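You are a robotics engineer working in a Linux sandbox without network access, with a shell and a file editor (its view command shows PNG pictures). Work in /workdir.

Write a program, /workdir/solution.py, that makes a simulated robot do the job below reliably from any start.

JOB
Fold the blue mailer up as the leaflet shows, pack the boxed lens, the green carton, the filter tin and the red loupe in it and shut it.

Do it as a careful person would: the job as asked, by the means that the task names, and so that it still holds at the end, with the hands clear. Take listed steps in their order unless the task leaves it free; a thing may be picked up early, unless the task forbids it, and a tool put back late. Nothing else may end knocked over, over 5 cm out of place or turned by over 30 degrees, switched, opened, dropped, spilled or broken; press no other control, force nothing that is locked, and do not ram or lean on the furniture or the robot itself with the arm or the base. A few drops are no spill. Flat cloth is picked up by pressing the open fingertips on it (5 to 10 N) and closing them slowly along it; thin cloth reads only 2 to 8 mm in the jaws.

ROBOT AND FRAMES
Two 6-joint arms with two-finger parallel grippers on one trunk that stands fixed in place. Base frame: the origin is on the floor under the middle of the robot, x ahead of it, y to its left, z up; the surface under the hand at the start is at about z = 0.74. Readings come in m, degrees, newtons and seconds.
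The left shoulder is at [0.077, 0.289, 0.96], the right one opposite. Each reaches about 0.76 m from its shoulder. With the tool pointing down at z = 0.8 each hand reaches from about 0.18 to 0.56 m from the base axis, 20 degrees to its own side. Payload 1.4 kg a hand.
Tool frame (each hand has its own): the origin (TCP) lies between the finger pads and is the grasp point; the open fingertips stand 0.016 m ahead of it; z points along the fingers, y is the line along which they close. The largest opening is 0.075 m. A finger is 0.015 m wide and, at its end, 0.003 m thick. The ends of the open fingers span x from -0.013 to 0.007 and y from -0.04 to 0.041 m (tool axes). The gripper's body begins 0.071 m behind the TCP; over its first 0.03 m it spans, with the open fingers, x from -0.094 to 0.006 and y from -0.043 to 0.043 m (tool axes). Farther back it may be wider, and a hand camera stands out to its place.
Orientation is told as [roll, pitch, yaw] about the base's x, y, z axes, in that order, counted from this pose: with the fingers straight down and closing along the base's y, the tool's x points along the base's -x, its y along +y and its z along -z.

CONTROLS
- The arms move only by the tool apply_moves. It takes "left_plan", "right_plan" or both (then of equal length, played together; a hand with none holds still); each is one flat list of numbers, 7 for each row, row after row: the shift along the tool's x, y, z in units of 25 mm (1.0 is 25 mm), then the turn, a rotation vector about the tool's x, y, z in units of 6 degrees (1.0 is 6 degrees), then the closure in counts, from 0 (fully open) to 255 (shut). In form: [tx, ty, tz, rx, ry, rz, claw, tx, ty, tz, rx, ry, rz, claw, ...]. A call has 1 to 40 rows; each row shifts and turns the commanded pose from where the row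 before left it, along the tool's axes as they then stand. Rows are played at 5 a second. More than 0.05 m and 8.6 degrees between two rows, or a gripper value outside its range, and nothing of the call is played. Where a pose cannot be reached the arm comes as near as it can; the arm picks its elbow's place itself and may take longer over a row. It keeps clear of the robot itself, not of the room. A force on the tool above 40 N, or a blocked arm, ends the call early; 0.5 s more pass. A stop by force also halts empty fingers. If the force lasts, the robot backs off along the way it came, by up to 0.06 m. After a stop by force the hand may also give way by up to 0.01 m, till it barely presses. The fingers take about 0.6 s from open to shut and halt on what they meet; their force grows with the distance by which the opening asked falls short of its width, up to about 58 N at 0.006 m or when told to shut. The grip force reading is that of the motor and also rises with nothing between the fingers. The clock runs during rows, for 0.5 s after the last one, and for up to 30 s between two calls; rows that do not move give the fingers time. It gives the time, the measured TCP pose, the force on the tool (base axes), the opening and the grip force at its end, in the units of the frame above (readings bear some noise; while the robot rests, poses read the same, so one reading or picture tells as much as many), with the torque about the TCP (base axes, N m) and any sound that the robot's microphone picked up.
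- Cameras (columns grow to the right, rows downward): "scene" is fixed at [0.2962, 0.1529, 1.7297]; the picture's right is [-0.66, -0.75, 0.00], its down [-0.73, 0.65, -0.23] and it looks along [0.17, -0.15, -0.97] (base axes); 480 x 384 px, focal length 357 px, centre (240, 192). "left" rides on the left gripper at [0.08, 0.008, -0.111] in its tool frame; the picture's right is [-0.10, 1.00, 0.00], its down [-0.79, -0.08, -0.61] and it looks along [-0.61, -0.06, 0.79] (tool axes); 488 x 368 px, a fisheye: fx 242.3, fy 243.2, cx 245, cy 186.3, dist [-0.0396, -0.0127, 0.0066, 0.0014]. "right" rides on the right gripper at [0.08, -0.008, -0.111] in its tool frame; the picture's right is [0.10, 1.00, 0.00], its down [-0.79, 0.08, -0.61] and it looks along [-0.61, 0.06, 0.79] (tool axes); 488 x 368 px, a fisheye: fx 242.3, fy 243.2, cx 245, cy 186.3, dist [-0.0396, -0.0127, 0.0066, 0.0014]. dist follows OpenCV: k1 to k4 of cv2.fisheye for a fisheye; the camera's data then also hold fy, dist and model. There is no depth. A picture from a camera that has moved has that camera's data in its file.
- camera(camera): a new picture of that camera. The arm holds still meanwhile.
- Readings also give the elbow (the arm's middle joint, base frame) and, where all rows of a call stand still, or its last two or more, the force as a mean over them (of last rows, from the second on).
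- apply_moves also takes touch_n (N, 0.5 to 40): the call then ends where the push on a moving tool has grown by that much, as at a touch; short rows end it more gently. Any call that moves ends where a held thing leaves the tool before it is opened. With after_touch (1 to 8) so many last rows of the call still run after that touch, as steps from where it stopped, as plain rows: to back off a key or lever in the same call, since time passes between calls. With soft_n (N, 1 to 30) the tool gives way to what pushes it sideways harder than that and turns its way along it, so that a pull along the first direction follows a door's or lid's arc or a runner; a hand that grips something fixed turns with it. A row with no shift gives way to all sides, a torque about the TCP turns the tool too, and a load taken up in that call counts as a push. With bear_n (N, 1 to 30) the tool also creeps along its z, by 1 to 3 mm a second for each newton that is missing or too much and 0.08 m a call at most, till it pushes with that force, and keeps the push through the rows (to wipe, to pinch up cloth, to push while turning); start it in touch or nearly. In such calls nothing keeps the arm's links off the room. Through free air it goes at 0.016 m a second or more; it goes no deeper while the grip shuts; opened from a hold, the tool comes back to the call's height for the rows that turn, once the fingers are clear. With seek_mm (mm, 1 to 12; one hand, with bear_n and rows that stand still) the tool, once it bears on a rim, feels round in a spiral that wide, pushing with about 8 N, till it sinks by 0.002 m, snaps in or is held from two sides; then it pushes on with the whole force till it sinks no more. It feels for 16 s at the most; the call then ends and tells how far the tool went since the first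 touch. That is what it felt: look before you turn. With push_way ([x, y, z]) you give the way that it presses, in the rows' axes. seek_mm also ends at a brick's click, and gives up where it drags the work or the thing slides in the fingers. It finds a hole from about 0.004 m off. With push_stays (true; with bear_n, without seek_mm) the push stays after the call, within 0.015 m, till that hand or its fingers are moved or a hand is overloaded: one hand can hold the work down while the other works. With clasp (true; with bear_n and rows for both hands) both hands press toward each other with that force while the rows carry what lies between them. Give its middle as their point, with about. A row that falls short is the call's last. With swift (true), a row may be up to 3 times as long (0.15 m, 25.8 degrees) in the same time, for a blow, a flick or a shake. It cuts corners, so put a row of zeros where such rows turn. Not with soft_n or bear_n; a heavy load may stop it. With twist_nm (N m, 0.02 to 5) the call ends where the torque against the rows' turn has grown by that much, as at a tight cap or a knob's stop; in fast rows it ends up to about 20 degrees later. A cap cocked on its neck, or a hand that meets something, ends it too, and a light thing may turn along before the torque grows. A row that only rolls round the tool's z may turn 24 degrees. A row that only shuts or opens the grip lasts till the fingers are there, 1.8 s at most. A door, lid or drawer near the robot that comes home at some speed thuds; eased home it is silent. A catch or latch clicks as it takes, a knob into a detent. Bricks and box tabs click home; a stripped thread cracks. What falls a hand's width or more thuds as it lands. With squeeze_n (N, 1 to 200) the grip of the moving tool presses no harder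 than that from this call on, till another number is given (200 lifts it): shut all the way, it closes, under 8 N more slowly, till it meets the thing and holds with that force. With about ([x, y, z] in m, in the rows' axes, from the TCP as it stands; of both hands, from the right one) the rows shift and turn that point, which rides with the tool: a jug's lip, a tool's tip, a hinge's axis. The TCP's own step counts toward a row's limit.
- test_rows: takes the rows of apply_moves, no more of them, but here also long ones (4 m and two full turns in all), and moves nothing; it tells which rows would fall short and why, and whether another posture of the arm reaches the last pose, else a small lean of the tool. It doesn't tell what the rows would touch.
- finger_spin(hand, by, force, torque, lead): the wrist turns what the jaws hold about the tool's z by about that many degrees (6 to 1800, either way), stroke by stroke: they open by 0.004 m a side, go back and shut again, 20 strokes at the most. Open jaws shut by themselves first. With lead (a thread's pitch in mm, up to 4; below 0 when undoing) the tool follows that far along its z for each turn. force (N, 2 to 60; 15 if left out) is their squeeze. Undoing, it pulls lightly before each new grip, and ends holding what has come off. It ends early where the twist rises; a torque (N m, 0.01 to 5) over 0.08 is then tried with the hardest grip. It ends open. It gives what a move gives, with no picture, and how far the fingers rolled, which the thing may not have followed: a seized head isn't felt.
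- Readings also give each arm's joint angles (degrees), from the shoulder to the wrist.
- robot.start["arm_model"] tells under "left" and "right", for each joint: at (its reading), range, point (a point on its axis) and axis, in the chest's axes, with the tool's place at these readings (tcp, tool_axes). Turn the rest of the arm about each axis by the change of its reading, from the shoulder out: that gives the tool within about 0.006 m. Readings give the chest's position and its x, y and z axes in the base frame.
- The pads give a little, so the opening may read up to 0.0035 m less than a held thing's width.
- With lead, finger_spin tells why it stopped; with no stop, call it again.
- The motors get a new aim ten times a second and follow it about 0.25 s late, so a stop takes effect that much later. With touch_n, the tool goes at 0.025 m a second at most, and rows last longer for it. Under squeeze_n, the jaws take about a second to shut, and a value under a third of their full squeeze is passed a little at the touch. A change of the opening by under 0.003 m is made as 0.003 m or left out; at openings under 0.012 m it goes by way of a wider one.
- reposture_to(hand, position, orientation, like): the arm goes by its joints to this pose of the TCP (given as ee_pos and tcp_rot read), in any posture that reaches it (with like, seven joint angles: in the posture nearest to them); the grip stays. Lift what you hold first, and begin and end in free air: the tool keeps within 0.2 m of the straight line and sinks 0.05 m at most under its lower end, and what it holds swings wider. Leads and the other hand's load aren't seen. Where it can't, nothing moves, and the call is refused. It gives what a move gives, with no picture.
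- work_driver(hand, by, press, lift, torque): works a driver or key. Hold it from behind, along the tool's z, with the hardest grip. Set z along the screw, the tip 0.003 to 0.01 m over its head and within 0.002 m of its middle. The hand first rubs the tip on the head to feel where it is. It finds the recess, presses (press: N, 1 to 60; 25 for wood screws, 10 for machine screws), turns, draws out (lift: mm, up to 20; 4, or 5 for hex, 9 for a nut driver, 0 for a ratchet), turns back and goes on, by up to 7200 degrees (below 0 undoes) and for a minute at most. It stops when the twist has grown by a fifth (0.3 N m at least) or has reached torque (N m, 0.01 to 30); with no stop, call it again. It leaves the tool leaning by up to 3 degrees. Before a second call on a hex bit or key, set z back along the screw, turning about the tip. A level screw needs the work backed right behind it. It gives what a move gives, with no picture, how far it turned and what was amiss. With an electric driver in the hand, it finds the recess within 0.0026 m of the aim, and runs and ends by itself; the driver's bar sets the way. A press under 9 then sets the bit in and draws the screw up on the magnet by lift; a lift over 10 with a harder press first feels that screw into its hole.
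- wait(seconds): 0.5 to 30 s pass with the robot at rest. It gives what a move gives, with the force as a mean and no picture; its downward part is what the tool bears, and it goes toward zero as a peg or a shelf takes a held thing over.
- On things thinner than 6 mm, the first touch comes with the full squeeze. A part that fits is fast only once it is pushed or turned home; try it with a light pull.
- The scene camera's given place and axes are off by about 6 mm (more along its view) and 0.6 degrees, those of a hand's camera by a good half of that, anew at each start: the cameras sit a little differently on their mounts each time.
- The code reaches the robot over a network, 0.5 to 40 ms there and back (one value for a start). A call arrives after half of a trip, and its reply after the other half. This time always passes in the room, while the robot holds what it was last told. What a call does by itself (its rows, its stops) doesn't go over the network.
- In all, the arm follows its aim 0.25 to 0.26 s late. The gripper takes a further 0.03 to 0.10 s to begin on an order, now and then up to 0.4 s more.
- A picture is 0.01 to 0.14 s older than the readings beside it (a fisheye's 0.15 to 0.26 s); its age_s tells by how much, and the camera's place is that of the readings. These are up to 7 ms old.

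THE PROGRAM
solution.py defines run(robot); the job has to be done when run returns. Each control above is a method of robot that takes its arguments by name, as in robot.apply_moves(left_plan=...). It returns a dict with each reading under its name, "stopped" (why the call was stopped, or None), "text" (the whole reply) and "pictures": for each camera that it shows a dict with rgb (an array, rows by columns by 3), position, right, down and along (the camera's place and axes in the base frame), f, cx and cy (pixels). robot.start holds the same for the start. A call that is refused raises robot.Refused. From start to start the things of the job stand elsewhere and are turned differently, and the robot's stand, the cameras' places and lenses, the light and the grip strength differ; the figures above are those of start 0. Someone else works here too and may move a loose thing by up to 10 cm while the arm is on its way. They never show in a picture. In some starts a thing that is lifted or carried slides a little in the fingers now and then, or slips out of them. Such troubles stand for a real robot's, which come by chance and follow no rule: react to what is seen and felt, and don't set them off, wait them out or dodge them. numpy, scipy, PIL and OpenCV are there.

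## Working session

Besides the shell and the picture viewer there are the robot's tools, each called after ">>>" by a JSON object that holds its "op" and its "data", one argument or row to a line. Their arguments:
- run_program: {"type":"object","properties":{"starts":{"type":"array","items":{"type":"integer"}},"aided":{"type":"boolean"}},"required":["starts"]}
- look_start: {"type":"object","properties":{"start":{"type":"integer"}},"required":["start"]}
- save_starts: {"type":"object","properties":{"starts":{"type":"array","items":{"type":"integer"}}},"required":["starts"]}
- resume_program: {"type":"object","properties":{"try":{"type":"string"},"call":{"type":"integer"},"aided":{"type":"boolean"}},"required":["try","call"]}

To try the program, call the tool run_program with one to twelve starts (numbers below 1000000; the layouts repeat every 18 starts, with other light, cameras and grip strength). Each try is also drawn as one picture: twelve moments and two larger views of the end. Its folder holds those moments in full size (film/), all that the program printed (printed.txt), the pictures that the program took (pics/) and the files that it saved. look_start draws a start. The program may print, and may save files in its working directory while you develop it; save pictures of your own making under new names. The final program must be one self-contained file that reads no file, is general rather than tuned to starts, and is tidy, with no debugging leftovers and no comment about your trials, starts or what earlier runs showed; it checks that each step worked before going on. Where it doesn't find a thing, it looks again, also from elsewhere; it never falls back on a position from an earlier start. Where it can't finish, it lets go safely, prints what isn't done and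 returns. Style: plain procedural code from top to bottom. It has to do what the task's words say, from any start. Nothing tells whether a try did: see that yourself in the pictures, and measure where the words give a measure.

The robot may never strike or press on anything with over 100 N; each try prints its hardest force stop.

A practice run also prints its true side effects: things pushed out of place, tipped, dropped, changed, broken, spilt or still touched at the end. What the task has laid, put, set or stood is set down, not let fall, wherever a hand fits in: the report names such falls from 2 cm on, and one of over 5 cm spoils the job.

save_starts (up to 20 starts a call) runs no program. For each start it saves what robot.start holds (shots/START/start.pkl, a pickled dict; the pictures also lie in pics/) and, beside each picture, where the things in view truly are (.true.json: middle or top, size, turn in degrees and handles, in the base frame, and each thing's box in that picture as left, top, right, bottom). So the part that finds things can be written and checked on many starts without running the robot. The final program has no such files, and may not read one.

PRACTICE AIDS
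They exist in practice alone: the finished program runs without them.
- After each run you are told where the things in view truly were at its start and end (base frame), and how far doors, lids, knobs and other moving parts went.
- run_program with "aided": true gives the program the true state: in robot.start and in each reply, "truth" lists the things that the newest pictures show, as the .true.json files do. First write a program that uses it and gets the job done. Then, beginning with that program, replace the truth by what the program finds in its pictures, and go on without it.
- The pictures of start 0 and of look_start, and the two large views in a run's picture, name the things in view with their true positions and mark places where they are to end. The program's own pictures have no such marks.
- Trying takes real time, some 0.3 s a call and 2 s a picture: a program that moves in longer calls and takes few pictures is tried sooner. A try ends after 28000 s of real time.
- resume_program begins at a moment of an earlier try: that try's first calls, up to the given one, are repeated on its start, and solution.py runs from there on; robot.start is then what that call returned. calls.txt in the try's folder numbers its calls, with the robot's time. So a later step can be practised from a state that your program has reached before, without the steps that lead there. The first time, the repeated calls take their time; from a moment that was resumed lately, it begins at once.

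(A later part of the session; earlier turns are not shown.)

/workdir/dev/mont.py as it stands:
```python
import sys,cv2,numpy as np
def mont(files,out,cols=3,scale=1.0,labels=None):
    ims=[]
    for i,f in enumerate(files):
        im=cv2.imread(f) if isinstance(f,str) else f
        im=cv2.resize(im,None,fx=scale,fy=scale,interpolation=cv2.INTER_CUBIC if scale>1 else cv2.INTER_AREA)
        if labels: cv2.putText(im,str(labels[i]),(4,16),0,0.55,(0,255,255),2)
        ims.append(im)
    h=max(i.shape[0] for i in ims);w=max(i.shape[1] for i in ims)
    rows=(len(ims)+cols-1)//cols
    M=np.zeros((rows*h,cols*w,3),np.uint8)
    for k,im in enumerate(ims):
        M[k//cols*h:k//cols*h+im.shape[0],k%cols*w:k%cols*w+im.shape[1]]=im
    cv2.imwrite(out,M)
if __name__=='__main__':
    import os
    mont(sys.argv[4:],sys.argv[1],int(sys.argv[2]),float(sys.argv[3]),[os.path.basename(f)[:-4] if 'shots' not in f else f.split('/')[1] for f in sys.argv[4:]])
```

View /workdir/view/a.png

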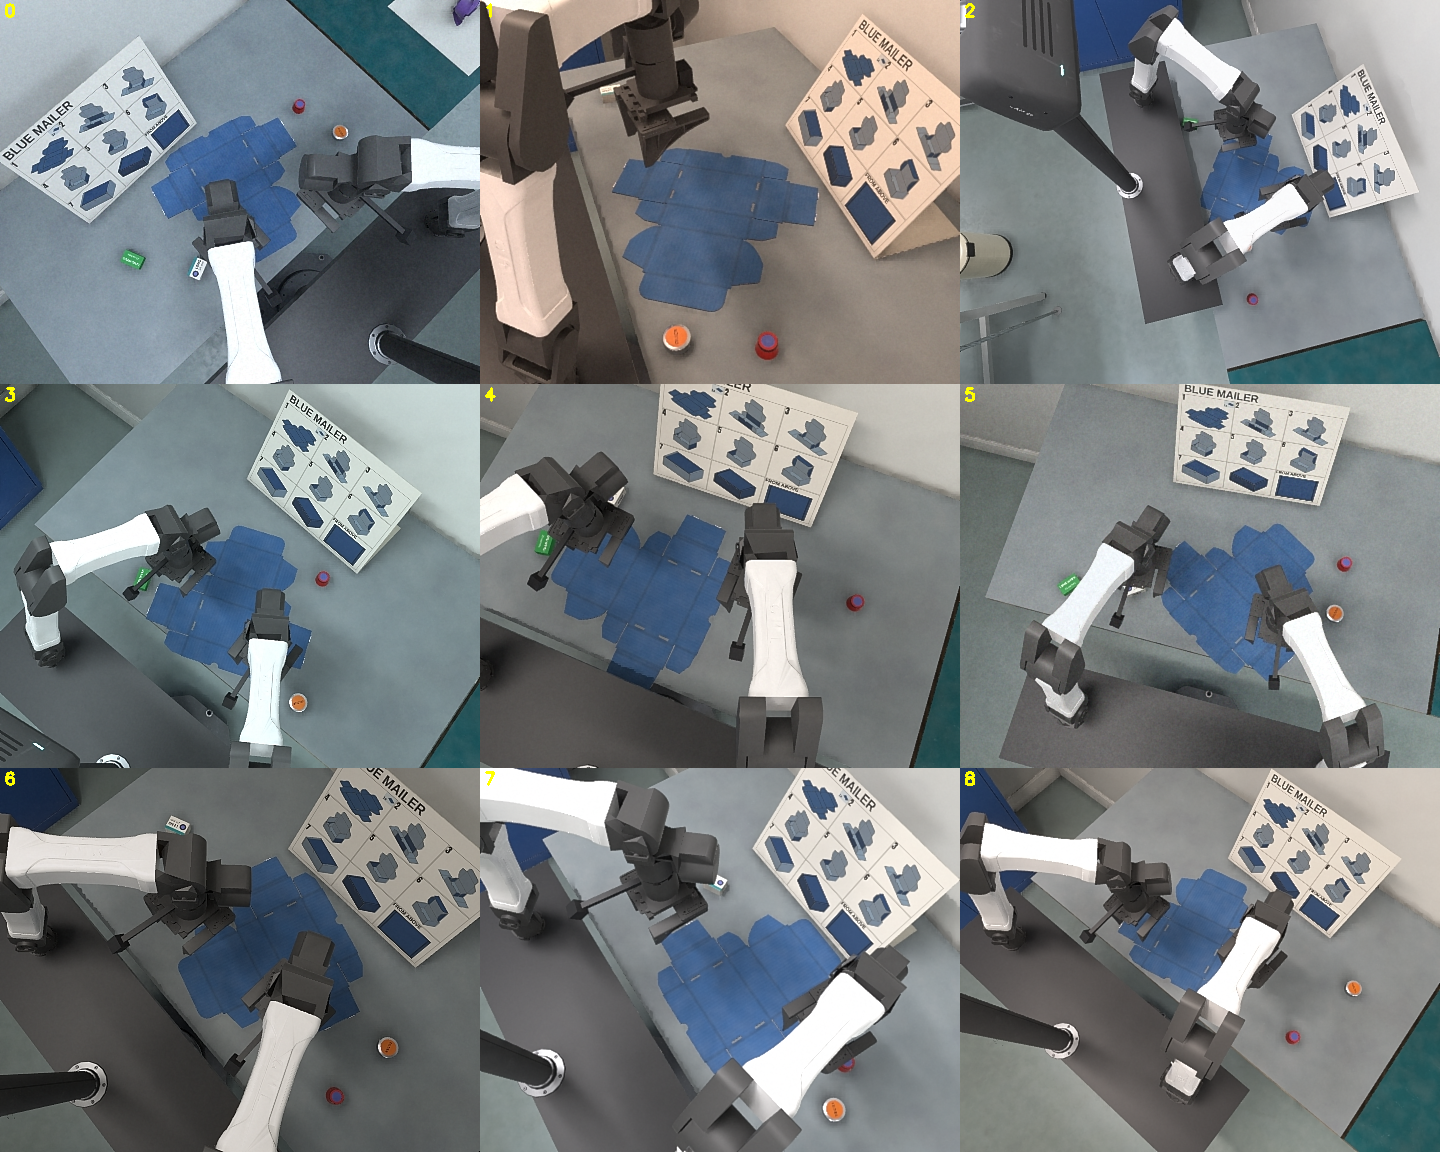

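View /workdir/view/b.png

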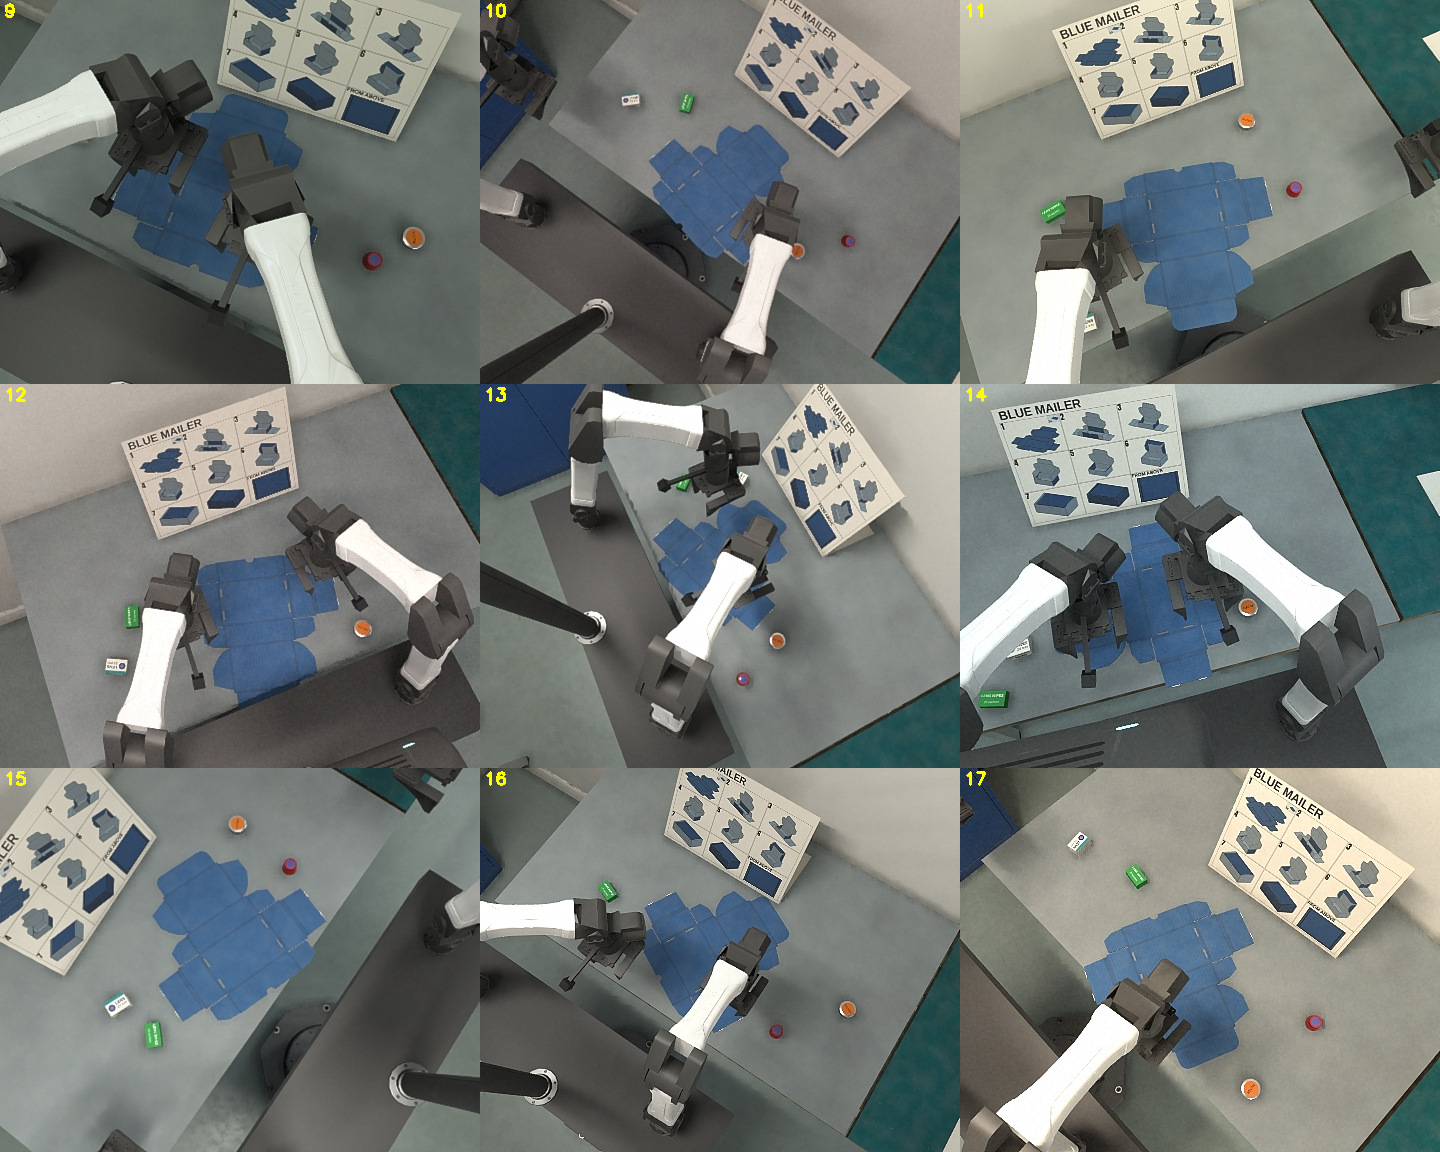

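View /workdir/view/c.png

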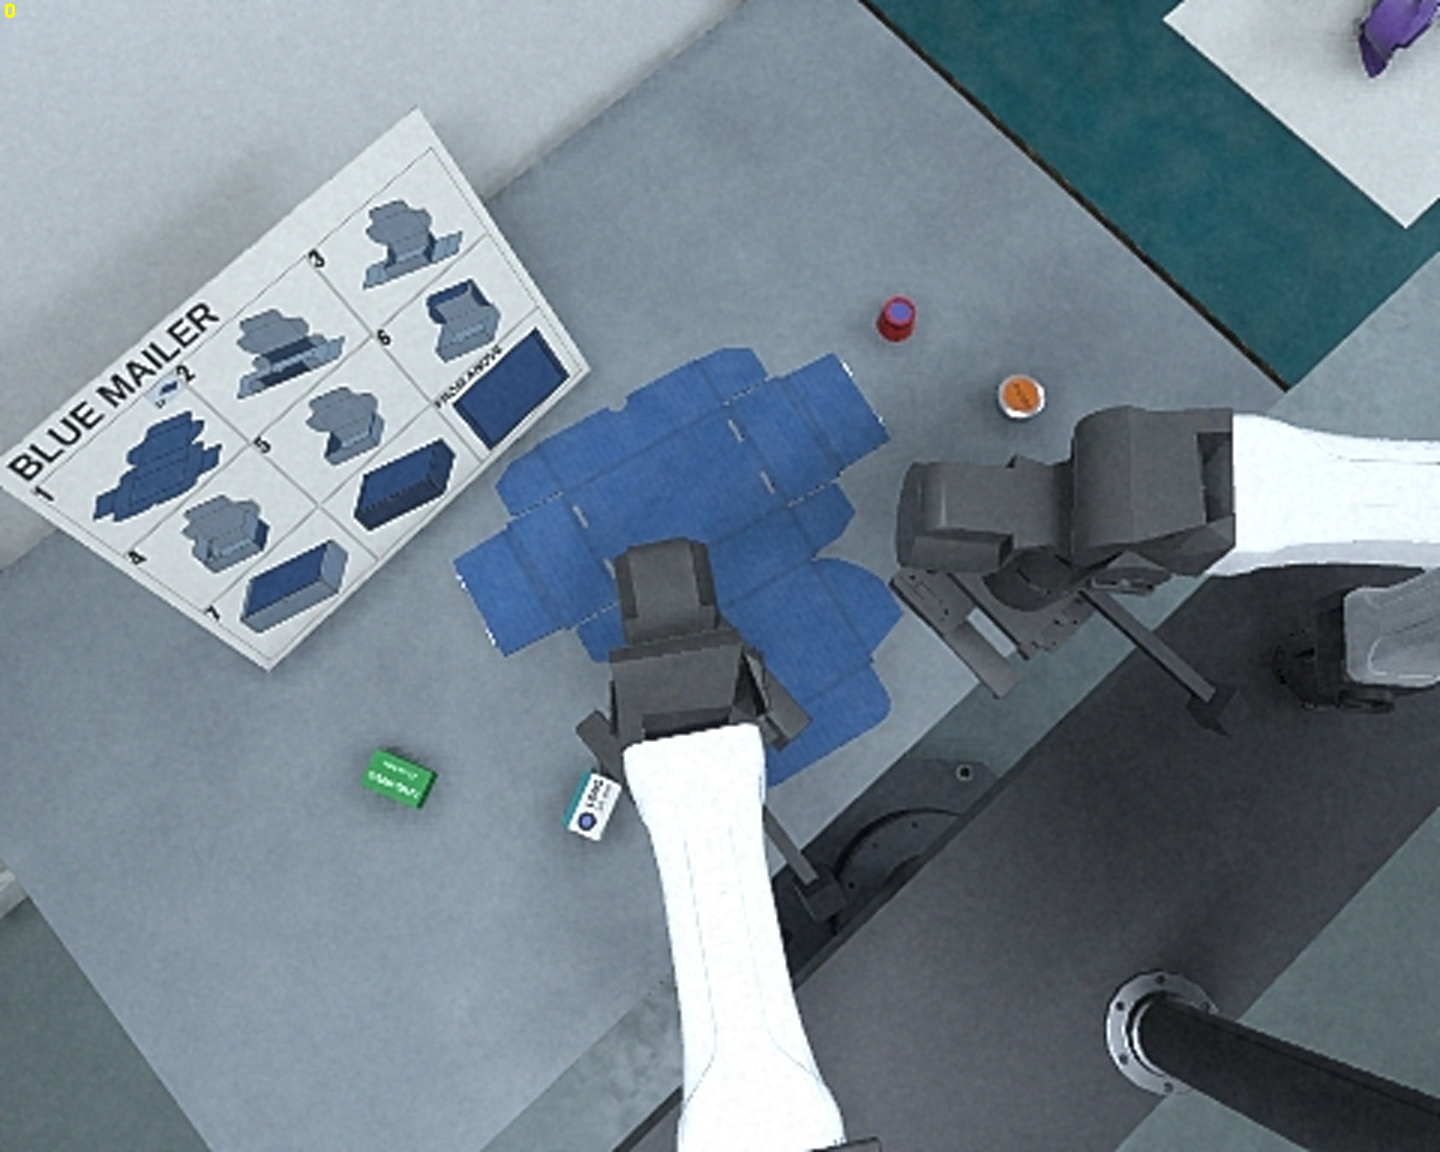

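```bash
cd /workdir; cat > dev/geo.py <<'E'
import json,numpy as np,pickle
for s in range(18):
    T={}
    for c in ['scene','left','right']:
        for t in json.load(open(f'shots/{s}/pics/000_{c}.true.json'))['things']: T[t['name']]=t
    m=T['blue mailer']; i=T.get('blue mailer inside')
    d=pickle.load(open(f'shots/{s}/start.pkl','rb'))
    print(s,m['centre'],m['size'],m['yaw'],i and i['size'], 'L',d['left_ee_pos'],'R',d['right_ee_pos'], 'cam',d['pictures']['scene']['position'],d['pictures']['scene']['f'])
    print('    ',[(n[:6],T[n]['centre'],T[n]['size'],T[n]['yaw']) for n in ['boxed lens','green carton','filter tin','red loupe'] if n in T])
    if s in (0,1,3,15,11):
        c=np.array(m['centre']);a=np.radians(m['yaw']);R=np.array([[np.cos(a),np.sin(a),0],[-np.sin(a),np.cos(a),0],[0,0,1]])
        for n,t in T.items():
            if 'pivot' in t: print('      ',n[12:],'c',np.round(R@(t['centre']-c)*1000),'piv',np.round(R@(t['pivot']-c)*1000),'ax',np.round(R@t['axis'],2),t['now'],t['shut_open'],[np.round(R@(h-c)*1000) for h in t.get('handles',[])])
            elif n not in ['boxed lens','green carton','filter tin','red loupe','blue mailer']: print('   ',t)
E
python3 dev/geo.py
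```

```text
0 [0.554, -0.024, 0.741] [0.186, 0.118, 0.003] 78.0 [0.142, 0.091] L [0.3121, 0.1189, 0.953] R [0.2498, -0.1029, 1.0098] cam [0.2962 0.1529 1.7297] 357.3
     [('boxed ', [0.384, 0.222, 0.753], [0.052, 0.036, 0.027], -65.0), ('green ', [0.519, 0.338, 0.751], [0.056, 0.034, 0.022], 26.0), ('filter', [0.403, -0.342, 0.75], [0.045, 0.045, 0.02], 164.0), ('red lo', [0.544, -0.312, 0.754], [0.038, 0.038, 0.028], -17.0)]
    {'name': 'blue mailer inside', 'top': [0.55, -0.023, 0.743], 'size': [0.142, 0.091], 'yaw': 78.0}
       right lid wing c [102. 177.   0.] piv [ 81. 174.   0.] ax [ 0.01 -1.    0.  ] 0.0 [90.0, 0.0] [array([122., 190.,   0.])]
       tuck flap c [ -2. 257.   0.] piv [ -1. 232.   0.] ax [1.   0.01 0.  ] -0.0 [90.0, 0.0] [array([ -2., 275.,   0.])]
       lid c [ -1. 175.   0.] piv [ -0. 117.   0.] ax [1.   0.01 0.  ] -0.0 [90.0, 0.0] []
       right back ear c [115.  88.   0.] piv [89. 90.  0.] ax [ 0.01 -1.    0.  ] 0.0 [90.0, 0.0] [array([136.,  84.,   0.])]
       left lid wing c [-105.  175.    0.] piv [-83. 173.   0.] ax [-0.01  1.    0.  ] 0.0 [90.0, 0.0] [array([-124.,  187.,    0.])]
       back wall c [-0. 89.  0.] piv [-0. 59.  0.] ax [1.   0.01 0.  ] -0.0 [90.0, 0.0] []
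       left back ear c [-116.   86.    0.] piv [-90.  88.   0.] ax [-0.01  1.    0.  ] 0.0 [90.0, 0.0] [array([-137.,   82.,    0.])]
       right outer wall c [122.   1.   0.] piv [94.  2.  0.] ax [ 0.01 -1.    0.  ] -0.0 [90.0, 0.0] []
       right wall top c [155.   1.   0.] piv [152.   2.   0.] ax [ 0.01 -1.    0.  ] 0.0 [90.0, 0.0] []
       right inner wall c [187.   2.   0.] piv [158.   2.   0.] ax [ 0.01 -1.    0.  ] 0.0 [90.0, 0.0] [array([208.,   2.,   0.])]
1 [0.426, 0.044, 0.741] [0.186, 0.118, 0.003] 145.0 [0.142, 0.091] L [0.2971, 0.1518, 1.0229] R [0.2662, -0.0645, 1.0062] cam [ 0.171  -0.6153  1.4716] 470.9
     [('boxed ', [0.304, 0.465, 0.753], [0.052, 0.036, 0.027], 174.0), ('green ', [0.387, 0.293, 0.751], [0.056, 0.034, 0.022], -65.0), ('filter', [0.238, -0.251, 0.75], [0.045, 0.045, 0.02], 77.0), ('red lo', [0.368, -0.317, 0.754], [0.038, 0.038, 0.028], 46.0)]
    {'name': 'blue mailer inside', 'top': [0.424, 0.041, 0.743], 'size': [0.142, 0.091], 'yaw': 145.0}
       right lid wing c [105. 175.   0.] piv [ 83. 172.   0.] ax [-0.01 -1.    0.  ] 0.0 [90.0, 0.0] [array([124., 187.,   0.])]
       lid c [  1. 174.   0.] piv [  1. 117.   0.] ax [ 1.   -0.01  0.  ] -0.0 [90.0, 0.0] []
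       right back ear c [117.  86.   0.] piv [91. 88.  0.] ax [-0.01 -1.    0.  ] 0.0 [90.0, 0.0] [array([137.,  81.,   0.])]
       right wall top c [155.  -1.   0.] piv [151.  -2.   0.] ax [-0.01 -1.    0.  ] 0.0 [90.0, 0.0] []
       right inner wall c [186.  -1.   0.] piv [158.  -1.   0.] ax [-0.01 -1.    0.  ] 0.0 [90.0, 0.0] [array([207.,  -1.,   0.])]
       tuck flap c [  2. 257.   0.] piv [  1. 232.   0.] ax [ 1.   -0.01  0.  ] -0.0 [90.0, 0.0] [array([  2., 275.,   0.])]
       right outer wall c [123.  -1.   0.] piv [93. -1.  0.] ax [-0.01 -1.    0.  ] -0.0 [90.0, 0.0] []
       back wall c [ 0. 88.  0.] piv [ 0. 59.  0.] ax [ 1.   -0.01  0.  ] -0.0 [90.0, 0.0] []
       right front ear c [115. -88.   0.] piv [ 89. -89.   0.] ax [-0.01 -1.    0.  ] -0.0 [90.0, 0.0] [array([136., -84.,   0.])]
       left lid wing c [-102.  177.    0.] piv [-81. 173.   0.] ax [0.01 1.   0.  ] 0.0 [90.0, 0.0] [array([-122.,  189.,    0.])]
2 [0.338, -0.044, 0.741] [0.186, 0.118, 0.003] -125.0 [0.142, 0.091] L [0.268, 0.0587, 0.9528] R [0.3409, -0.1976, 0.9527] cam [ 0.1253 -0.2681  1.8115] 297.0
     [('boxed ', [0.407, 0.303, 0.753], [0.052, 0.036, 0.027], 112.0), ('green ', [0.207, 0.219, 0.751], [0.056, 0.034, 0.022], -23.0), ('filter', [0.294, -0.278, 0.75], [0.045, 0.045, 0.02], -35.0), ('red lo', [0.27, -0.458, 0.754], [0.038, 0.038, 0.028], -85.0)]
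3 [0.401, 0.036, 0.741] [0.186, 0.118, 0.003] -69.0 [0.142, 0.091] L [0.3578, 0.1646, 0.9524] R [0.3145, -0.1077, 0.9526] cam [ 0.1553 -0.2029  2.1033] 527.5
     [('boxed ', [0.477, 0.282, 0.753], [0.052, 0.036, 0.027], -69.0), ('green ', [0.351, 0.294, 0.751], [0.056, 0.034, 0.022], 22.0), ('filter', [0.354, -0.229, 0.75], [0.045, 0.045, 0.02], 145.0), ('red lo', [0.66, -0.083, 0.754], [0.038, 0.038, 0.028], -6.0)]
    {'name': 'blue mailer inside', 'top': [0.405, 0.037, 0.743], 'size': [0.142, 0.091], 'yaw': -69.0}
       left outer wall c [-122.   -0.    0.] piv [-93.   0.   0.] ax [-0.  1.  0.] -0.0 [90.0, 0.0] []
       left wall top c [-155.    1.    0.] piv [-151.    0.    0.] ax [-0.  1.  0.] 0.0 [90.0, 0.0] []
       right front ear c [116. -88.   0.] piv [ 90. -89.   0.] ax [ 0. -1.  0.] -0.0 [90.0, 0.0] [array([137., -84.,   0.])]
       left inner wall c [-186.    1.    0.] piv [-158.    1.    0.] ax [-0.  1.  0.] 0.0 [90.0, 0.0] [array([-208.,    0.,    0.])]
       left back ear c [-115.   87.    0.] piv [-89.  89.   0.] ax [-0.  1.  0.] 0.0 [90.0, 0.0] [array([-136.,   83.,    0.])]
       left front ear c [-116.  -86.    0.] piv [-90. -89.   0.] ax [-0.  1.  0.] -0.0 [90.0, 0.0] [array([-137.,  -83.,    0.])]
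       front wall c [ -0. -88.   0.] piv [ -0. -59.   0.] ax [-1. -0.  0.] 0.0 [90.0, 0.0] []
       right outer wall c [123.  -1.   0.] piv [93. -0.  0.] ax [ 0. -1.  0.] -0.0 [90.0, 0.0] []
       right wall top c [155.  -1.   0.] piv [152.  -0.   0.] ax [ 0. -1.  0.] 0.0 [90.0, 0.0] []
       right inner wall c [187.  -1.   0.] piv [158.  -1.   0.] ax [ 0. -1.  0.] 0.0 [90.0, 0.0] [array([208.,  -0.,   0.])]
4 [0.368, 0.029, 0.741] [0.186, 0.118, 0.003] -2.0 [0.142, 0.091] L [0.3553, 0.17, 0.9532] R [0.3601, -0.1598, 0.9536] cam [ 0.2008 -0.1735  1.7813] 452.2
     [('boxed ', [0.557, 0.261, 0.753], [0.052, 0.036, 0.027], -4.0), ('green ', [0.381, 0.359, 0.751], [0.056, 0.034, 0.022], -169.0), ('filter', [0.271, -0.317, 0.75], [0.045, 0.045, 0.02], -48.0), ('red lo', [0.526, -0.381, 0.754], [0.038, 0.038, 0.028], -46.0)]
5 [0.414, 0.017, 0.741] [0.186, 0.118, 0.003] -122.0 [0.142, 0.091] L [0.356, 0.2178, 0.9773] R [0.3162, -0.1038, 0.9531] cam [0.1358 0.0141 2.1401] 527.5
     [('boxed ', [0.407, 0.265, 0.753], [0.052, 0.036, 0.027], -54.0), ('green ', [0.369, 0.437, 0.751], [0.056, 0.034, 0.022], -39.0), ('filter', [0.473, -0.269, 0.75], [0.045, 0.045, 0.02], -14.0), ('red lo', [0.615, -0.27, 0.754], [0.038, 0.038, 0.028], 93.0)]
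6 [0.503, -0.042, 0.741] [0.186, 0.118, 0.003] 75.0 [0.142, 0.091] L [0.2654, 0.0671, 1.0118] R [0.2962, -0.154, 0.986] cam [ 0.2103 -0.1711  1.8166] 466.7
     [('boxed ', [0.471, 0.365, 0.753], [0.052, 0.036, 0.027], 113.0), ('green ', [0.317, 0.204, 0.751], [0.056, 0.034, 0.022], -113.0), ('filter', [0.487, -0.36, 0.75], [0.045, 0.045, 0.02], -159.0), ('red lo', [0.326, -0.361, 0.754], [0.038, 0.038, 0.028], -73.0)]
7 [0.346, -0.045, 0.741] [0.186, 0.118, 0.003] -90.0 [0.142, 0.091] L [0.2596, 0.0898, 1.0157] R [0.3684, -0.2278, 0.9523] cam [ 0.1735 -0.2812  1.702 ] 435.8
     [('boxed ', [0.488, 0.225, 0.753], [0.052, 0.036, 0.027], 117.0), ('green ', [0.392, 0.282, 0.751], [0.056, 0.034, 0.022], 154.0), ('filter', [0.4, -0.363, 0.75], [0.045, 0.045, 0.02], -111.0), ('red lo', [0.481, -0.302, 0.754], [0.038, 0.038, 0.028], 150.0)]
8 [0.371, -0.049, 0.741] [0.186, 0.118, 0.003] -78.0 [0.142, 0.091] L [0.2695, 0.0427, 0.9522] R [0.3444, -0.2413, 0.9519] cam [ 0.1041 -0.3198  1.783 ] 361.6
     [('boxed ', [0.436, 0.169, 0.753], [0.052, 0.036, 0.027], 118.0), ('green ', [0.441, 0.258, 0.751], [0.056, 0.034, 0.022], -96.0), ('filter', [0.585, -0.509, 0.75], [0.045, 0.045, 0.02], 54.0), ('red lo', [0.358, -0.454, 0.754], [0.038, 0.038, 0.028], 132.0)]
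9 [0.343, 0.021, 0.741] [0.186, 0.118, 0.003] -84.0 [0.142, 0.091] L [0.3148, 0.1066, 0.9832] R [0.255, -0.0941, 1.0152] cam [ 0.1624 -0.1267  1.7764] 497.5
     [('boxed ', [0.386, 0.372, 0.753], [0.052, 0.036, 0.027], -152.0), ('green ', [0.425, 0.247, 0.751], [0.056, 0.034, 0.022], -14.0), ('filter', [0.482, -0.371, 0.75], [0.045, 0.045, 0.02], 25.0), ('red lo', [0.402, -0.314, 0.754], [0.038, 0.038, 0.028], -134.0)]
10 [0.377, -0.048, 0.741] [0.186, 0.118, 0.003] -102.0 [0.142, 0.091] L [0.2833, 0.4321, 0.9822] R [0.3303, -0.2147, 0.953] cam [ 0.2973 -0.1395  1.8413] 366.0
     [('boxed ', [0.492, 0.329, 0.753], [0.052, 0.036, 0.027], -46.0), ('green ', [0.586, 0.184, 0.751], [0.056, 0.034, 0.022], 20.0), ('filter', [0.408, -0.352, 0.75], [0.045, 0.045, 0.02], -168.0), ('red lo', [0.522, -0.463, 0.754], [0.038, 0.038, 0.028], -145.0)]
11 [0.486, -0.035, 0.741] [0.186, 0.118, 0.003] 75.0 [0.142, 0.091] L [0.3539, 0.1713, 0.9535] R [0.257, -0.473, 1.0023] cam [0.2278 0.0589 1.7679] 412.8
     [('boxed ', [0.336, 0.29, 0.753], [0.052, 0.036, 0.027], -96.0), ('green ', [0.622, 0.265, 0.751], [0.056, 0.034, 0.022], -84.0), ('filter', [0.637, -0.287, 0.75], [0.045, 0.045, 0.02], -132.0), ('red lo', [0.415, -0.309, 0.754], [0.038, 0.038, 0.028], 77.0)]
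    {'name': 'blue mailer inside', 'top': [0.482, -0.034, 0.743], 'size': [0.142, 0.091], 'yaw': 75.0}
       right lid wing c [104. 176.   0.] piv [ 82. 173.   0.] ax [-0. -1.  0.] 0.0 [90.0, 0.0] [array([123., 188.,   0.])]
       right back ear c [116.  87.   0.] piv [90. 88.  0.] ax [-0. -1.  0.] 0.0 [90.0, 0.0] [array([137.,  82.,   0.])]
       lid c [  1. 175.   0.] piv [  1. 117.   0.] ax [ 1. -0.  0.] -0.0 [90.0, 0.0] []
       tuck flap c [  1. 257.   0.] piv [ -0. 232.   0.] ax [ 1. -0.  0.] -0.0 [90.0, 0.0] [array([  1., 275.,   0.])]
       right wall top c [155.   0.   0.] piv [151.   0.   0.] ax [-0. -1.  0.] 0.0 [90.0, 0.0] []
       right inner wall c [186.   0.   0.] piv [158.  -0.   0.] ax [-0. -1.  0.] 0.0 [90.0, 0.0] [array([207.,  -0.,   0.])]
       back wall c [ 0. 88.  0.] piv [-0. 59.  0.] ax [ 1. -0.  0.] -0.0 [90.0, 0.0] []
       right outer wall c [122.  -0.   0.] piv [93.  0.  0.] ax [-0. -1.  0.] -0.0 [90.0, 0.0] []
       left lid wing c [-103.  176.    0.] piv [-81. 173.   0.] ax [0. 1. 0.] 0.0 [90.0, 0.0] [array([-123.,  189.,    0.])]
       right front ear c [116. -87.   0.] piv [ 90. -89.   0.] ax [-0. -1.  0.] -0.0 [90.0, 0.0] [array([137., -82.,   0.])]
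12 [0.416, -0.07, 0.741] [0.186, 0.118, 0.003] 75.0 [0.142, 0.091] L [0.3069, 0.1279, 1.0071] R [0.3383, -0.2023, 0.9529] cam [0.0843 0.1095 2.0849] 527.5
     [('boxed ', [0.382, 0.319, 0.753], [0.052, 0.036, 0.027], 64.0), ('green ', [0.492, 0.244, 0.751], [0.056, 0.034, 0.022], -17.0), ('filter', [0.239, -0.294, 0.75], [0.045, 0.045, 0.02], -136.0), ('red lo', [0.409, -0.34, 0.754], [0.038, 0.038, 0.028], 98.0)]
13 [0.325, 0.035, 0.741] [0.186, 0.118, 0.003] -69.0 [0.142, 0.091] L [0.3607, 0.1582, 0.9522] R [0.3176, -0.0953, 0.9552] cam [ 0.2029 -0.2719  1.7654] 343.0
     [('boxed ', [0.544, 0.278, 0.753], [0.052, 0.036, 0.027], 35.0), ('green ', [0.374, 0.357, 0.751], [0.056, 0.034, 0.022], 43.0), ('filter', [0.401, -0.243, 0.75], [0.045, 0.045, 0.02], -48.0), ('red lo', [0.264, -0.294, 0.754], [0.038, 0.038, 0.028], 16.0)]
14 [0.432, -0.122, 0.741] [0.186, 0.118, 0.003] 0.0 [0.142, 0.091] L [0.2722, 0.0307, 0.9536] R [0.2817, -0.1775, 0.9935] cam [-0.0067 -0.0763  1.7931] 466.1
     [('boxed ', [0.39, 0.236, 0.753], [0.052, 0.036, 0.027], -85.0), ('green ', [0.289, 0.302, 0.751], [0.056, 0.034, 0.022], -104.0), ('filter', [0.349, -0.301, 0.75], [0.045, 0.045, 0.02], 94.0), ('red lo', [0.322, -0.437, 0.754], [0.038, 0.038, 0.028], 65.0)]
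15 [0.409, -0.049, 0.741] [0.186, 0.118, 0.003] -109.0 [0.142, 0.091] L [0.2766, 0.4449, 0.951] R [0.2491, -0.4806, 1.0232] cam [0.2777 0.1575 1.8438] 459.3
     [('boxed ', [0.576, 0.228, 0.753], [0.052, 0.036, 0.027], -111.0), ('green ', [0.465, 0.236, 0.751], [0.056, 0.034, 0.022], 135.0), ('filter', [0.616, -0.313, 0.75], [0.045, 0.045, 0.02], -62.0), ('red lo', [0.442, -0.297, 0.754], [0.038, 0.038, 0.028], 111.0)]
    {'name': 'blue mailer inside', 'top': [0.413, -0.05, 0.743], 'size': [0.142, 0.091], 'yaw': -109.0}
       right inner wall c [186.  -0.   0.] piv [158.  -1.   0.] ax [-0.01 -1.    0.  ] 0.0 [90.0, 0.0] [array([207.,  -1.,   0.])]
       left front ear c [-117.  -86.    0.] piv [-91. -88.   0.] ax [0.01 1.   0.  ] -0.0 [90.0, 0.0] [array([-138.,  -82.,    0.])]
       right wall top c [155.  -1.   0.] piv [151.  -1.   0.] ax [-0.01 -1.    0.  ] 0.0 [90.0, 0.0] []
       left inner wall c [-188.    1.    0.] piv [-159.    0.    0.] ax [0.01 1.   0.  ] 0.0 [90.0, 0.0] [array([-208.,    1.,    0.])]
       left wall top c [-156.    0.    0.] piv [-151.    1.    0.] ax [0.01 1.   0.  ] 0.0 [90.0, 0.0] []
       right outer wall c [122.  -0.   0.] piv [93.  0.  0.] ax [-0.01 -1.    0.  ] -0.0 [90.0, 0.0] []
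16 [0.458, -0.103, 0.741] [0.186, 0.118, 0.003] -117.0 [0.142, 0.091] L [0.2736, 0.0169, 0.9528] R [0.3574, -0.2696, 0.952] cam [ 0.1441 -0.4083  2.1146] 503.4
     [('boxed ', [0.385, 0.156, 0.753], [0.052, 0.036, 0.027], -27.0), ('green ', [0.488, 0.23, 0.751], [0.056, 0.034, 0.022], -111.0), ('filter', [0.571, -0.542, 0.75], [0.045, 0.045, 0.02], -114.0), ('red lo', [0.411, -0.41, 0.754], [0.038, 0.038, 0.028], 66.0)]
17 [0.51, -0.112, 0.741] [0.186, 0.118, 0.003] 158.0 [0.142, 0.091] L [0.2952, 0.4114, 0.9511] R [0.3019, -0.2535, 0.9526] cam [ 0.3388 -0.3893  1.798 ] 429.8
     [('boxed ', [0.552, 0.288, 0.753], [0.052, 0.036, 0.027], -171.0), ('green ', [0.597, 0.107, 0.751], [0.056, 0.034, 0.022], -99.0), ('filter', [0.416, -0.485, 0.75], [0.045, 0.045, 0.02], -173.0), ('red lo', [0.64, -0.488, 0.754], [0.038, 0.038, 0.028], -113.0)]
```

```bash
cd /workdir; python3 - <<'E'
import cv2,numpy as np
ims=[]
for s,box in [(9,(210,0,480,150)),(6,(280,0,480,205)),(14,(20,0,240,150)),(1,(300,10,480,265))]:
    im=cv2.imread(f'shots/{s}/pics/000_scene.png')[box[1]:box[3],box[0]:box[2]]
    ims.append(im)
import sys;sys.path.insert(0,'dev')
from mont import mont
mont(ims,'view/a.png',2,3)
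E
```

```text
(no output)
```

View /workdir/view/a.png

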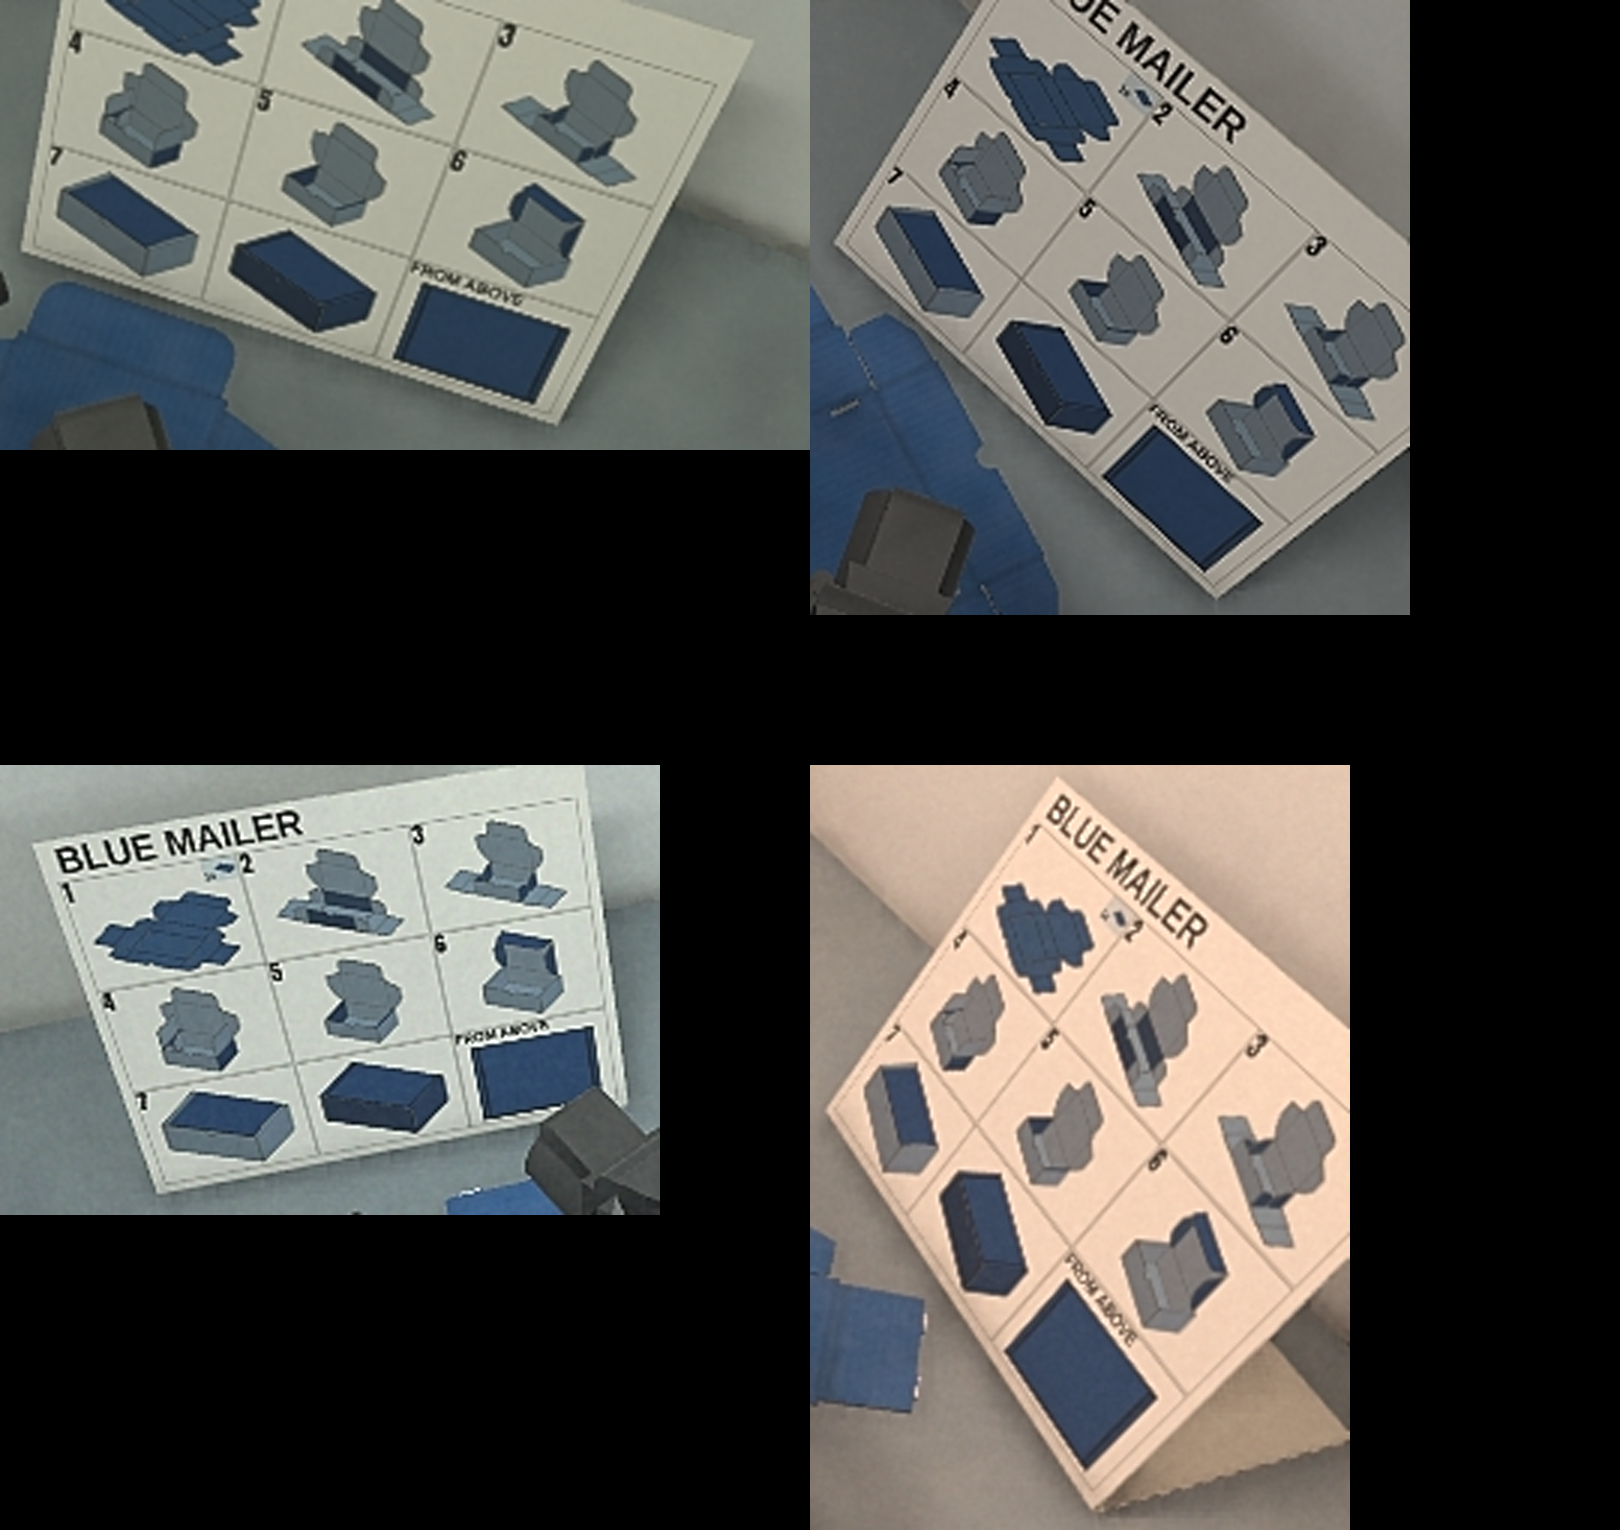

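```bash
cd /workdir; cat > solution.py <<'E'
import numpy as np, os, sys, time
from scipy.spatial.transform import Rotation as Rot
R0=np.diag([-1.,1,-1])
def rpy(r,p,y): return Rot.from_euler('xyz',[r,p,y],degrees=True).as_matrix()@R0
class S: pass
def pose(h): return np.array(S.last[h+'_ee_pos']),rpy(*S.last[h+'_tcp_rot'])
def rows(p,R,p1,R1,claw,n):
    rv=Rot.from_matrix(R.T@R1).as_rotvec()/n; out=[]
    for i in range(n):
        out+=list(R.T@(p1-p)/n/0.025)+list(np.degrees(rv)/6)+[claw]
        R=R@Rot.from_rotvec(rv).as_matrix()
    return [float(v) for v in out]
def go(h,p1,R1,claw=0,**kw):
    p,R=pose(h);p1=np.array(p1,float)
    n=int(max(1,np.ceil(np.linalg.norm(p1-p)/0.03),np.ceil(np.degrees(Rot.from_matrix(R.T@R1).magnitude())/7)))
    t=time.time()
    S.last=S.r.apply_moves(**{h+'_plan':rows(p,R,p1,R1,claw,n)},**kw)
    q,Q=pose(h)
    print(h,'n',n,'err mm',np.round((q-p1)*1000,1),np.round(np.degrees(Rot.from_matrix(Q@R1.T).as_rotvec()),1),S.last['stopped'],S.last[h+'_force'],list(S.last['pictures']),round(time.time()-t,2))
def run(robot):
    S.r=robot;S.last=robot.start
    print(os.getcwd(),os.listdir('.'),os.path.exists('/workdir/dev'),[a for a in dir(robot) if a[0]!='_'])
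    print([k for k in robot.start])
    go('left',[0.35,0.12,0.90],rpy(0,0,0))
    print(S.last['text']); print([k for k in S.last])
    for i in range(3):
        S.last=robot.apply_moves(left_plan=[0,0,0,0,0,0,0]*2); print(pose('left')[0],S.last['left_tcp_rot'])
    for i in range(5):
        S.last=robot.apply_moves(left_plan=[0.08,0,0,0,0,0,0]); print(pose('left')[0],S.last['left_tcp_rot'])
    for i in range(5):
        S.last=robot.apply_moves(left_plan=[-0.08,0,0,0,0,0,0]); print(pose('left')[0],S.last['left_tcp_rot'])
    t=time.time();r=robot.camera(camera='left');print(r['text'],[k for k in r],time.time()-t); print(r.get('truth'))
    go('right',[0.33,-0.2,0.90],rpy(0,0,0))
    go('right',[0.33,-0.12,0.92],rpy(0,-10,70))
    robot.camera(camera='right');robot.camera(camera='scene')
    go('left',[0.35,0.12,0.90],rpy(0,0,0),255)
    robot.camera(camera='right');robot.camera(camera='left')
    go('left',[0.35,0.10,0.90],rpy(0,0,-90),255)
    robot.camera(camera='right')
    go('left',[0.35,0.10,0.90],rpy(0,0,-90),0)
    robot.camera(camera='right')
    go('right',[0.3,-0.3,0.95],rpy(0,0,0))
    go('left',[0.5,0.05,0.95],rpy(0,-30,0),0)
    go('left',[0.65,0.0,0.92],rpy(0,-30,0),0)
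    robot.camera(camera='left');robot.camera(camera='scene')
    print(robot.test_rows(left_plan=[0,0,4,0,0,0,0])['text'])
E
```

```text
(no output)
```

>>> {"op": "run_program", "data": {
  "starts": [15],
  "aided": true
}}

```text
start 15: the program ran to its end; ended at 32 s after 32 calls; force stops 0; side effects: none; picture: runs/002_start15/film.png
truly, at the start (base frame, m): blue mailer middle [0.409, -0.049, 0.741], turned -109.0 degrees; boxed lens middle [0.576, 0.228, 0.753], turned -111.0 degrees; blue mailer inside top [0.413, -0.05, 0.743], turned -109.0 degrees; green carton middle [0.465, 0.236, 0.751], turned 135.0 degrees; filter tin middle [0.616, -0.313, 0.75], turned -62.0 degrees; red loupe middle [0.442, -0.297, 0.754], turned 111.0 degrees; blue mailer right inner wall middle [0.348, -0.225, 0.741], turned to 0.0 degrees (shut 90.0, open 0.0); blue mailer left front ear middle [0.366, 0.09, 0.741], turned to -0.0 degrees (shut 90.0, open 0.0); blue mailer right wall top middle [0.358, -0.195, 0.741], turned to 0.0 degrees (shut 90.0, open 0.0); blue mailer left inner wall middle [0.471, 0.128, 0.741], turned to 0.0 degrees (shut 90.0, open 0.0); blue mailer left wall top middle [0.46, 0.098, 0.741], turned to 0.0 degrees (shut 90.0, open 0.0); blue mailer right outer wall middle [0.369, -0.164, 0.741], turned to -0.0 degrees (shut 90.0, open 0.0)
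truly, at the end (base frame, m): blue mailer middle [0.409, -0.049, 0.741], turned -109.0 degrees; boxed lens middle [0.576, 0.228, 0.753], turned -111.0 degrees; blue mailer inside top [0.413, -0.05, 0.743], turned -109.0 degrees; green carton middle [0.465, 0.236, 0.751], turned 135.0 degrees; filter tin middle [0.616, -0.313, 0.75], turned -62.0 degrees; red loupe middle [0.442, -0.297, 0.754], turned 111.0 degrees; blue mailer left back ear middle [0.529, 0.032, 0.741], turned to 0.0 degrees (shut 90.0, open 0.0); blue mailer left lid wing middle [0.609, -0.009, 0.741], turned to 0.0 degrees (shut 90.0, open 0.0); blue mailer left outer wall middle [0.45, 0.067, 0.741], turned to -0.0 degrees (shut 90.0, open 0.0); blue mailer left wall top middle [0.46, 0.098, 0.741], turned to 0.0 degrees (shut 90.0, open 0.0); blue mailer left inner wall middle [0.471, 0.128, 0.741], turned to 0.0 degrees (shut 90.0, open 0.0); blue mailer back wall middle [0.493, -0.078, 0.741], turned to -0.0 degrees (shut 90.0, open 0.0); blue mailer right inner wall middle [0.348, -0.225, 0.741], turned to 0.0 degrees (shut 90.0, open 0.0); blue mailer lid middle [0.574, -0.106, 0.741], turned to -0.0 degrees (shut 90.0, open 0.0); blue mailer right wall top middle [0.358, -0.195, 0.741], turned to 0.0 degrees (shut 90.0, open 0.0); blue mailer right outer wall middle [0.369, -0.164, 0.741], turned to -0.0 degrees (shut 90.0, open 0.0)
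truly, parts that move: blue mailer right inner wall turns from 90 (shut) to 0 (open) degrees: 0 at the start, 0 to 0 on the way, 0 at the end; blue mailer left front ear turns from 90 (shut) to 0 (open) degrees: -0 at the start, -0 to -0 on the way, -0 at the end; blue mailer right wall top turns from 90 (shut) to 0 (open) degrees: 0 at the start, 0 to 0 on the way, 0 at the end; blue mailer left inner wall turns from 90 (shut) to 0 (open) degrees: 0 at the start, 0 to 0 on the way, 0 at the end; blue mailer left wall top turns from 90 (shut) to 0 (open) degrees: 0 at the start, 0 to 0 on the way, 0 at the end; blue mailer right outer wall turns from 90 (shut) to 0 (open) degrees: -0 at the start, -0 to -0 on the way, -0 at the end; blue mailer left outer wall turns from 90 (shut) to 0 (open) degrees: -0 at the start, -0 to -0 on the way, -0 at the end; blue mailer front wall turns from 90 (shut) to 0 (open) degrees: 0 at the start, 0 to 0 on the way, 0 at the end
45, 0.067, 0.741], 'moves': 'turns', 'axis': [0.94, -0.33, 0.0], 'pivot': [0.44, 0.04, 0.741], 'now': -0.0, 'shut_open': [90.0, 0.0]}, {'name': 'blue mailer left inner wall', 'centre': [0.471, 0.128, 0.741], 'handles': [[0.478, 0.147, 0.741]], 'moves': 'turns', 'axis': [0.94, -0.33, 0.0], 'pivot': [0.461, 0.101, 0.741], 'now': 0.0, 'shut_open': [90.0, 0.0]}, {'name': 'blue mailer front wall', 'centre': [0.326, -0.02, 0.741], 'moves': 'turns', 'axis': [0.33, 0.94, 0.0], 'pivot': [0.354, -0.029, 0.741], 'now': 0.0, 'shut_open': [90.0, 0.0]}, {'name': 'blue mailer left back ear', 'centre': [0.529, 0.032, 0.741], 'handles': [[0.532, 0.053, 0.741]], 'moves': 'turns', 'axis': [0.94, -0.33, 0.0], 'pivot': [0.523, 0.007, 0.741], 'now': 0.0, 'shut_open': [90.0, 0.0]}, {'name': 'blue mailer back wall', 'centre': [0.493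, -0.078, 0.741], 'moves': 'turns', 'axis': [-0.33, -0.94, 0.0], 'pivot': [0.465, -0.068, 0.741], 'now': -0.0, 'shut_open': [90.0, 0.0]}, {'name': 'blue mailer right front ear', 'centre': [0.289, -0.13, 0.741], 'handles': [[0.286, -0.151, 0.741]], 'moves': 'turns', 'axis': [-0.94, 0.33, 0.0], 'pivot': [0.296, -0.104, 0.741], 'now': -0.0, 'shut_open': [90.0, 0.0]}, {'name': 'blue mailer right outer wall', 'centre': [0.369, -0.164, 0.741], 'moves': 'turns', 'axis': [-0.94, 0.33, 0.0], 'pivot': [0.379, -0.137, 0.741], 'now': -0.0, 'shut_open': [90.0, 0.0]}, {'name': 'blue mailer left lid wing', 'centre': [0.609, -0.009, 0.741], 'handles': [[0.627, 0.006, 0.741]], 'moves': 'turns', 'axis': [0.94, -0.33, 0.0], 'pivot': [0.599, -0.028, 0.741], 'now': 0.0, 'shut_open': [90.0, 0.0]}]
right n 11 err mm [-5.   0.5  0.9] [0.2 0.4 0.3] None [-1.6, -0.2, -0.3] [] 1.47
right n 11 err mm [ 2.6 -3.3 -4.2] [-1.   0.6 -1.1] None [1.3, 0.9, 0.0] [] 1.62
left n 1 err mm [-0.3  0.7 -0.1] [ 0.3  0.1 -0.1] None [-1.6, 0.1, 0.5] [] 0.7
left n 13 err mm [ 3.   1.4 -5. ] [0.8 0.8 0.7] None [1.7, -1.5, 0.4] [] 1.69
left n 1 err mm [0.1 0.2 0.4] [ 0.1 -0.1 -0.3] None [1.3, 0.1, 0.4] [] 0.63
right n 10 err mm [ 3.   4.3 -2.7] [ 1.  -0.5  1.4] None [0.2, 0.2, -0.6] [] 1.26
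left n 14 err mm [-5.5 -2.2  6.6] [-0.9 -0.6 -1.1] None [-1.9, 2.0, 0.3] [] 1.82
left n 6 err mm [-92.6  27.5  30.4] [-1.3 -1.9  0. ] None [-1.3, 1.2, 0.0] [] 0.81
left hand would fall short: row 1 (row 1: the arm can't take that pose from this posture; short by 0.06 m and 0.0 degrees; no clear posture reaches the last pose from here; it does with the tool turned by [0.0, -15.0, 0.0] degrees about the base axes)
```

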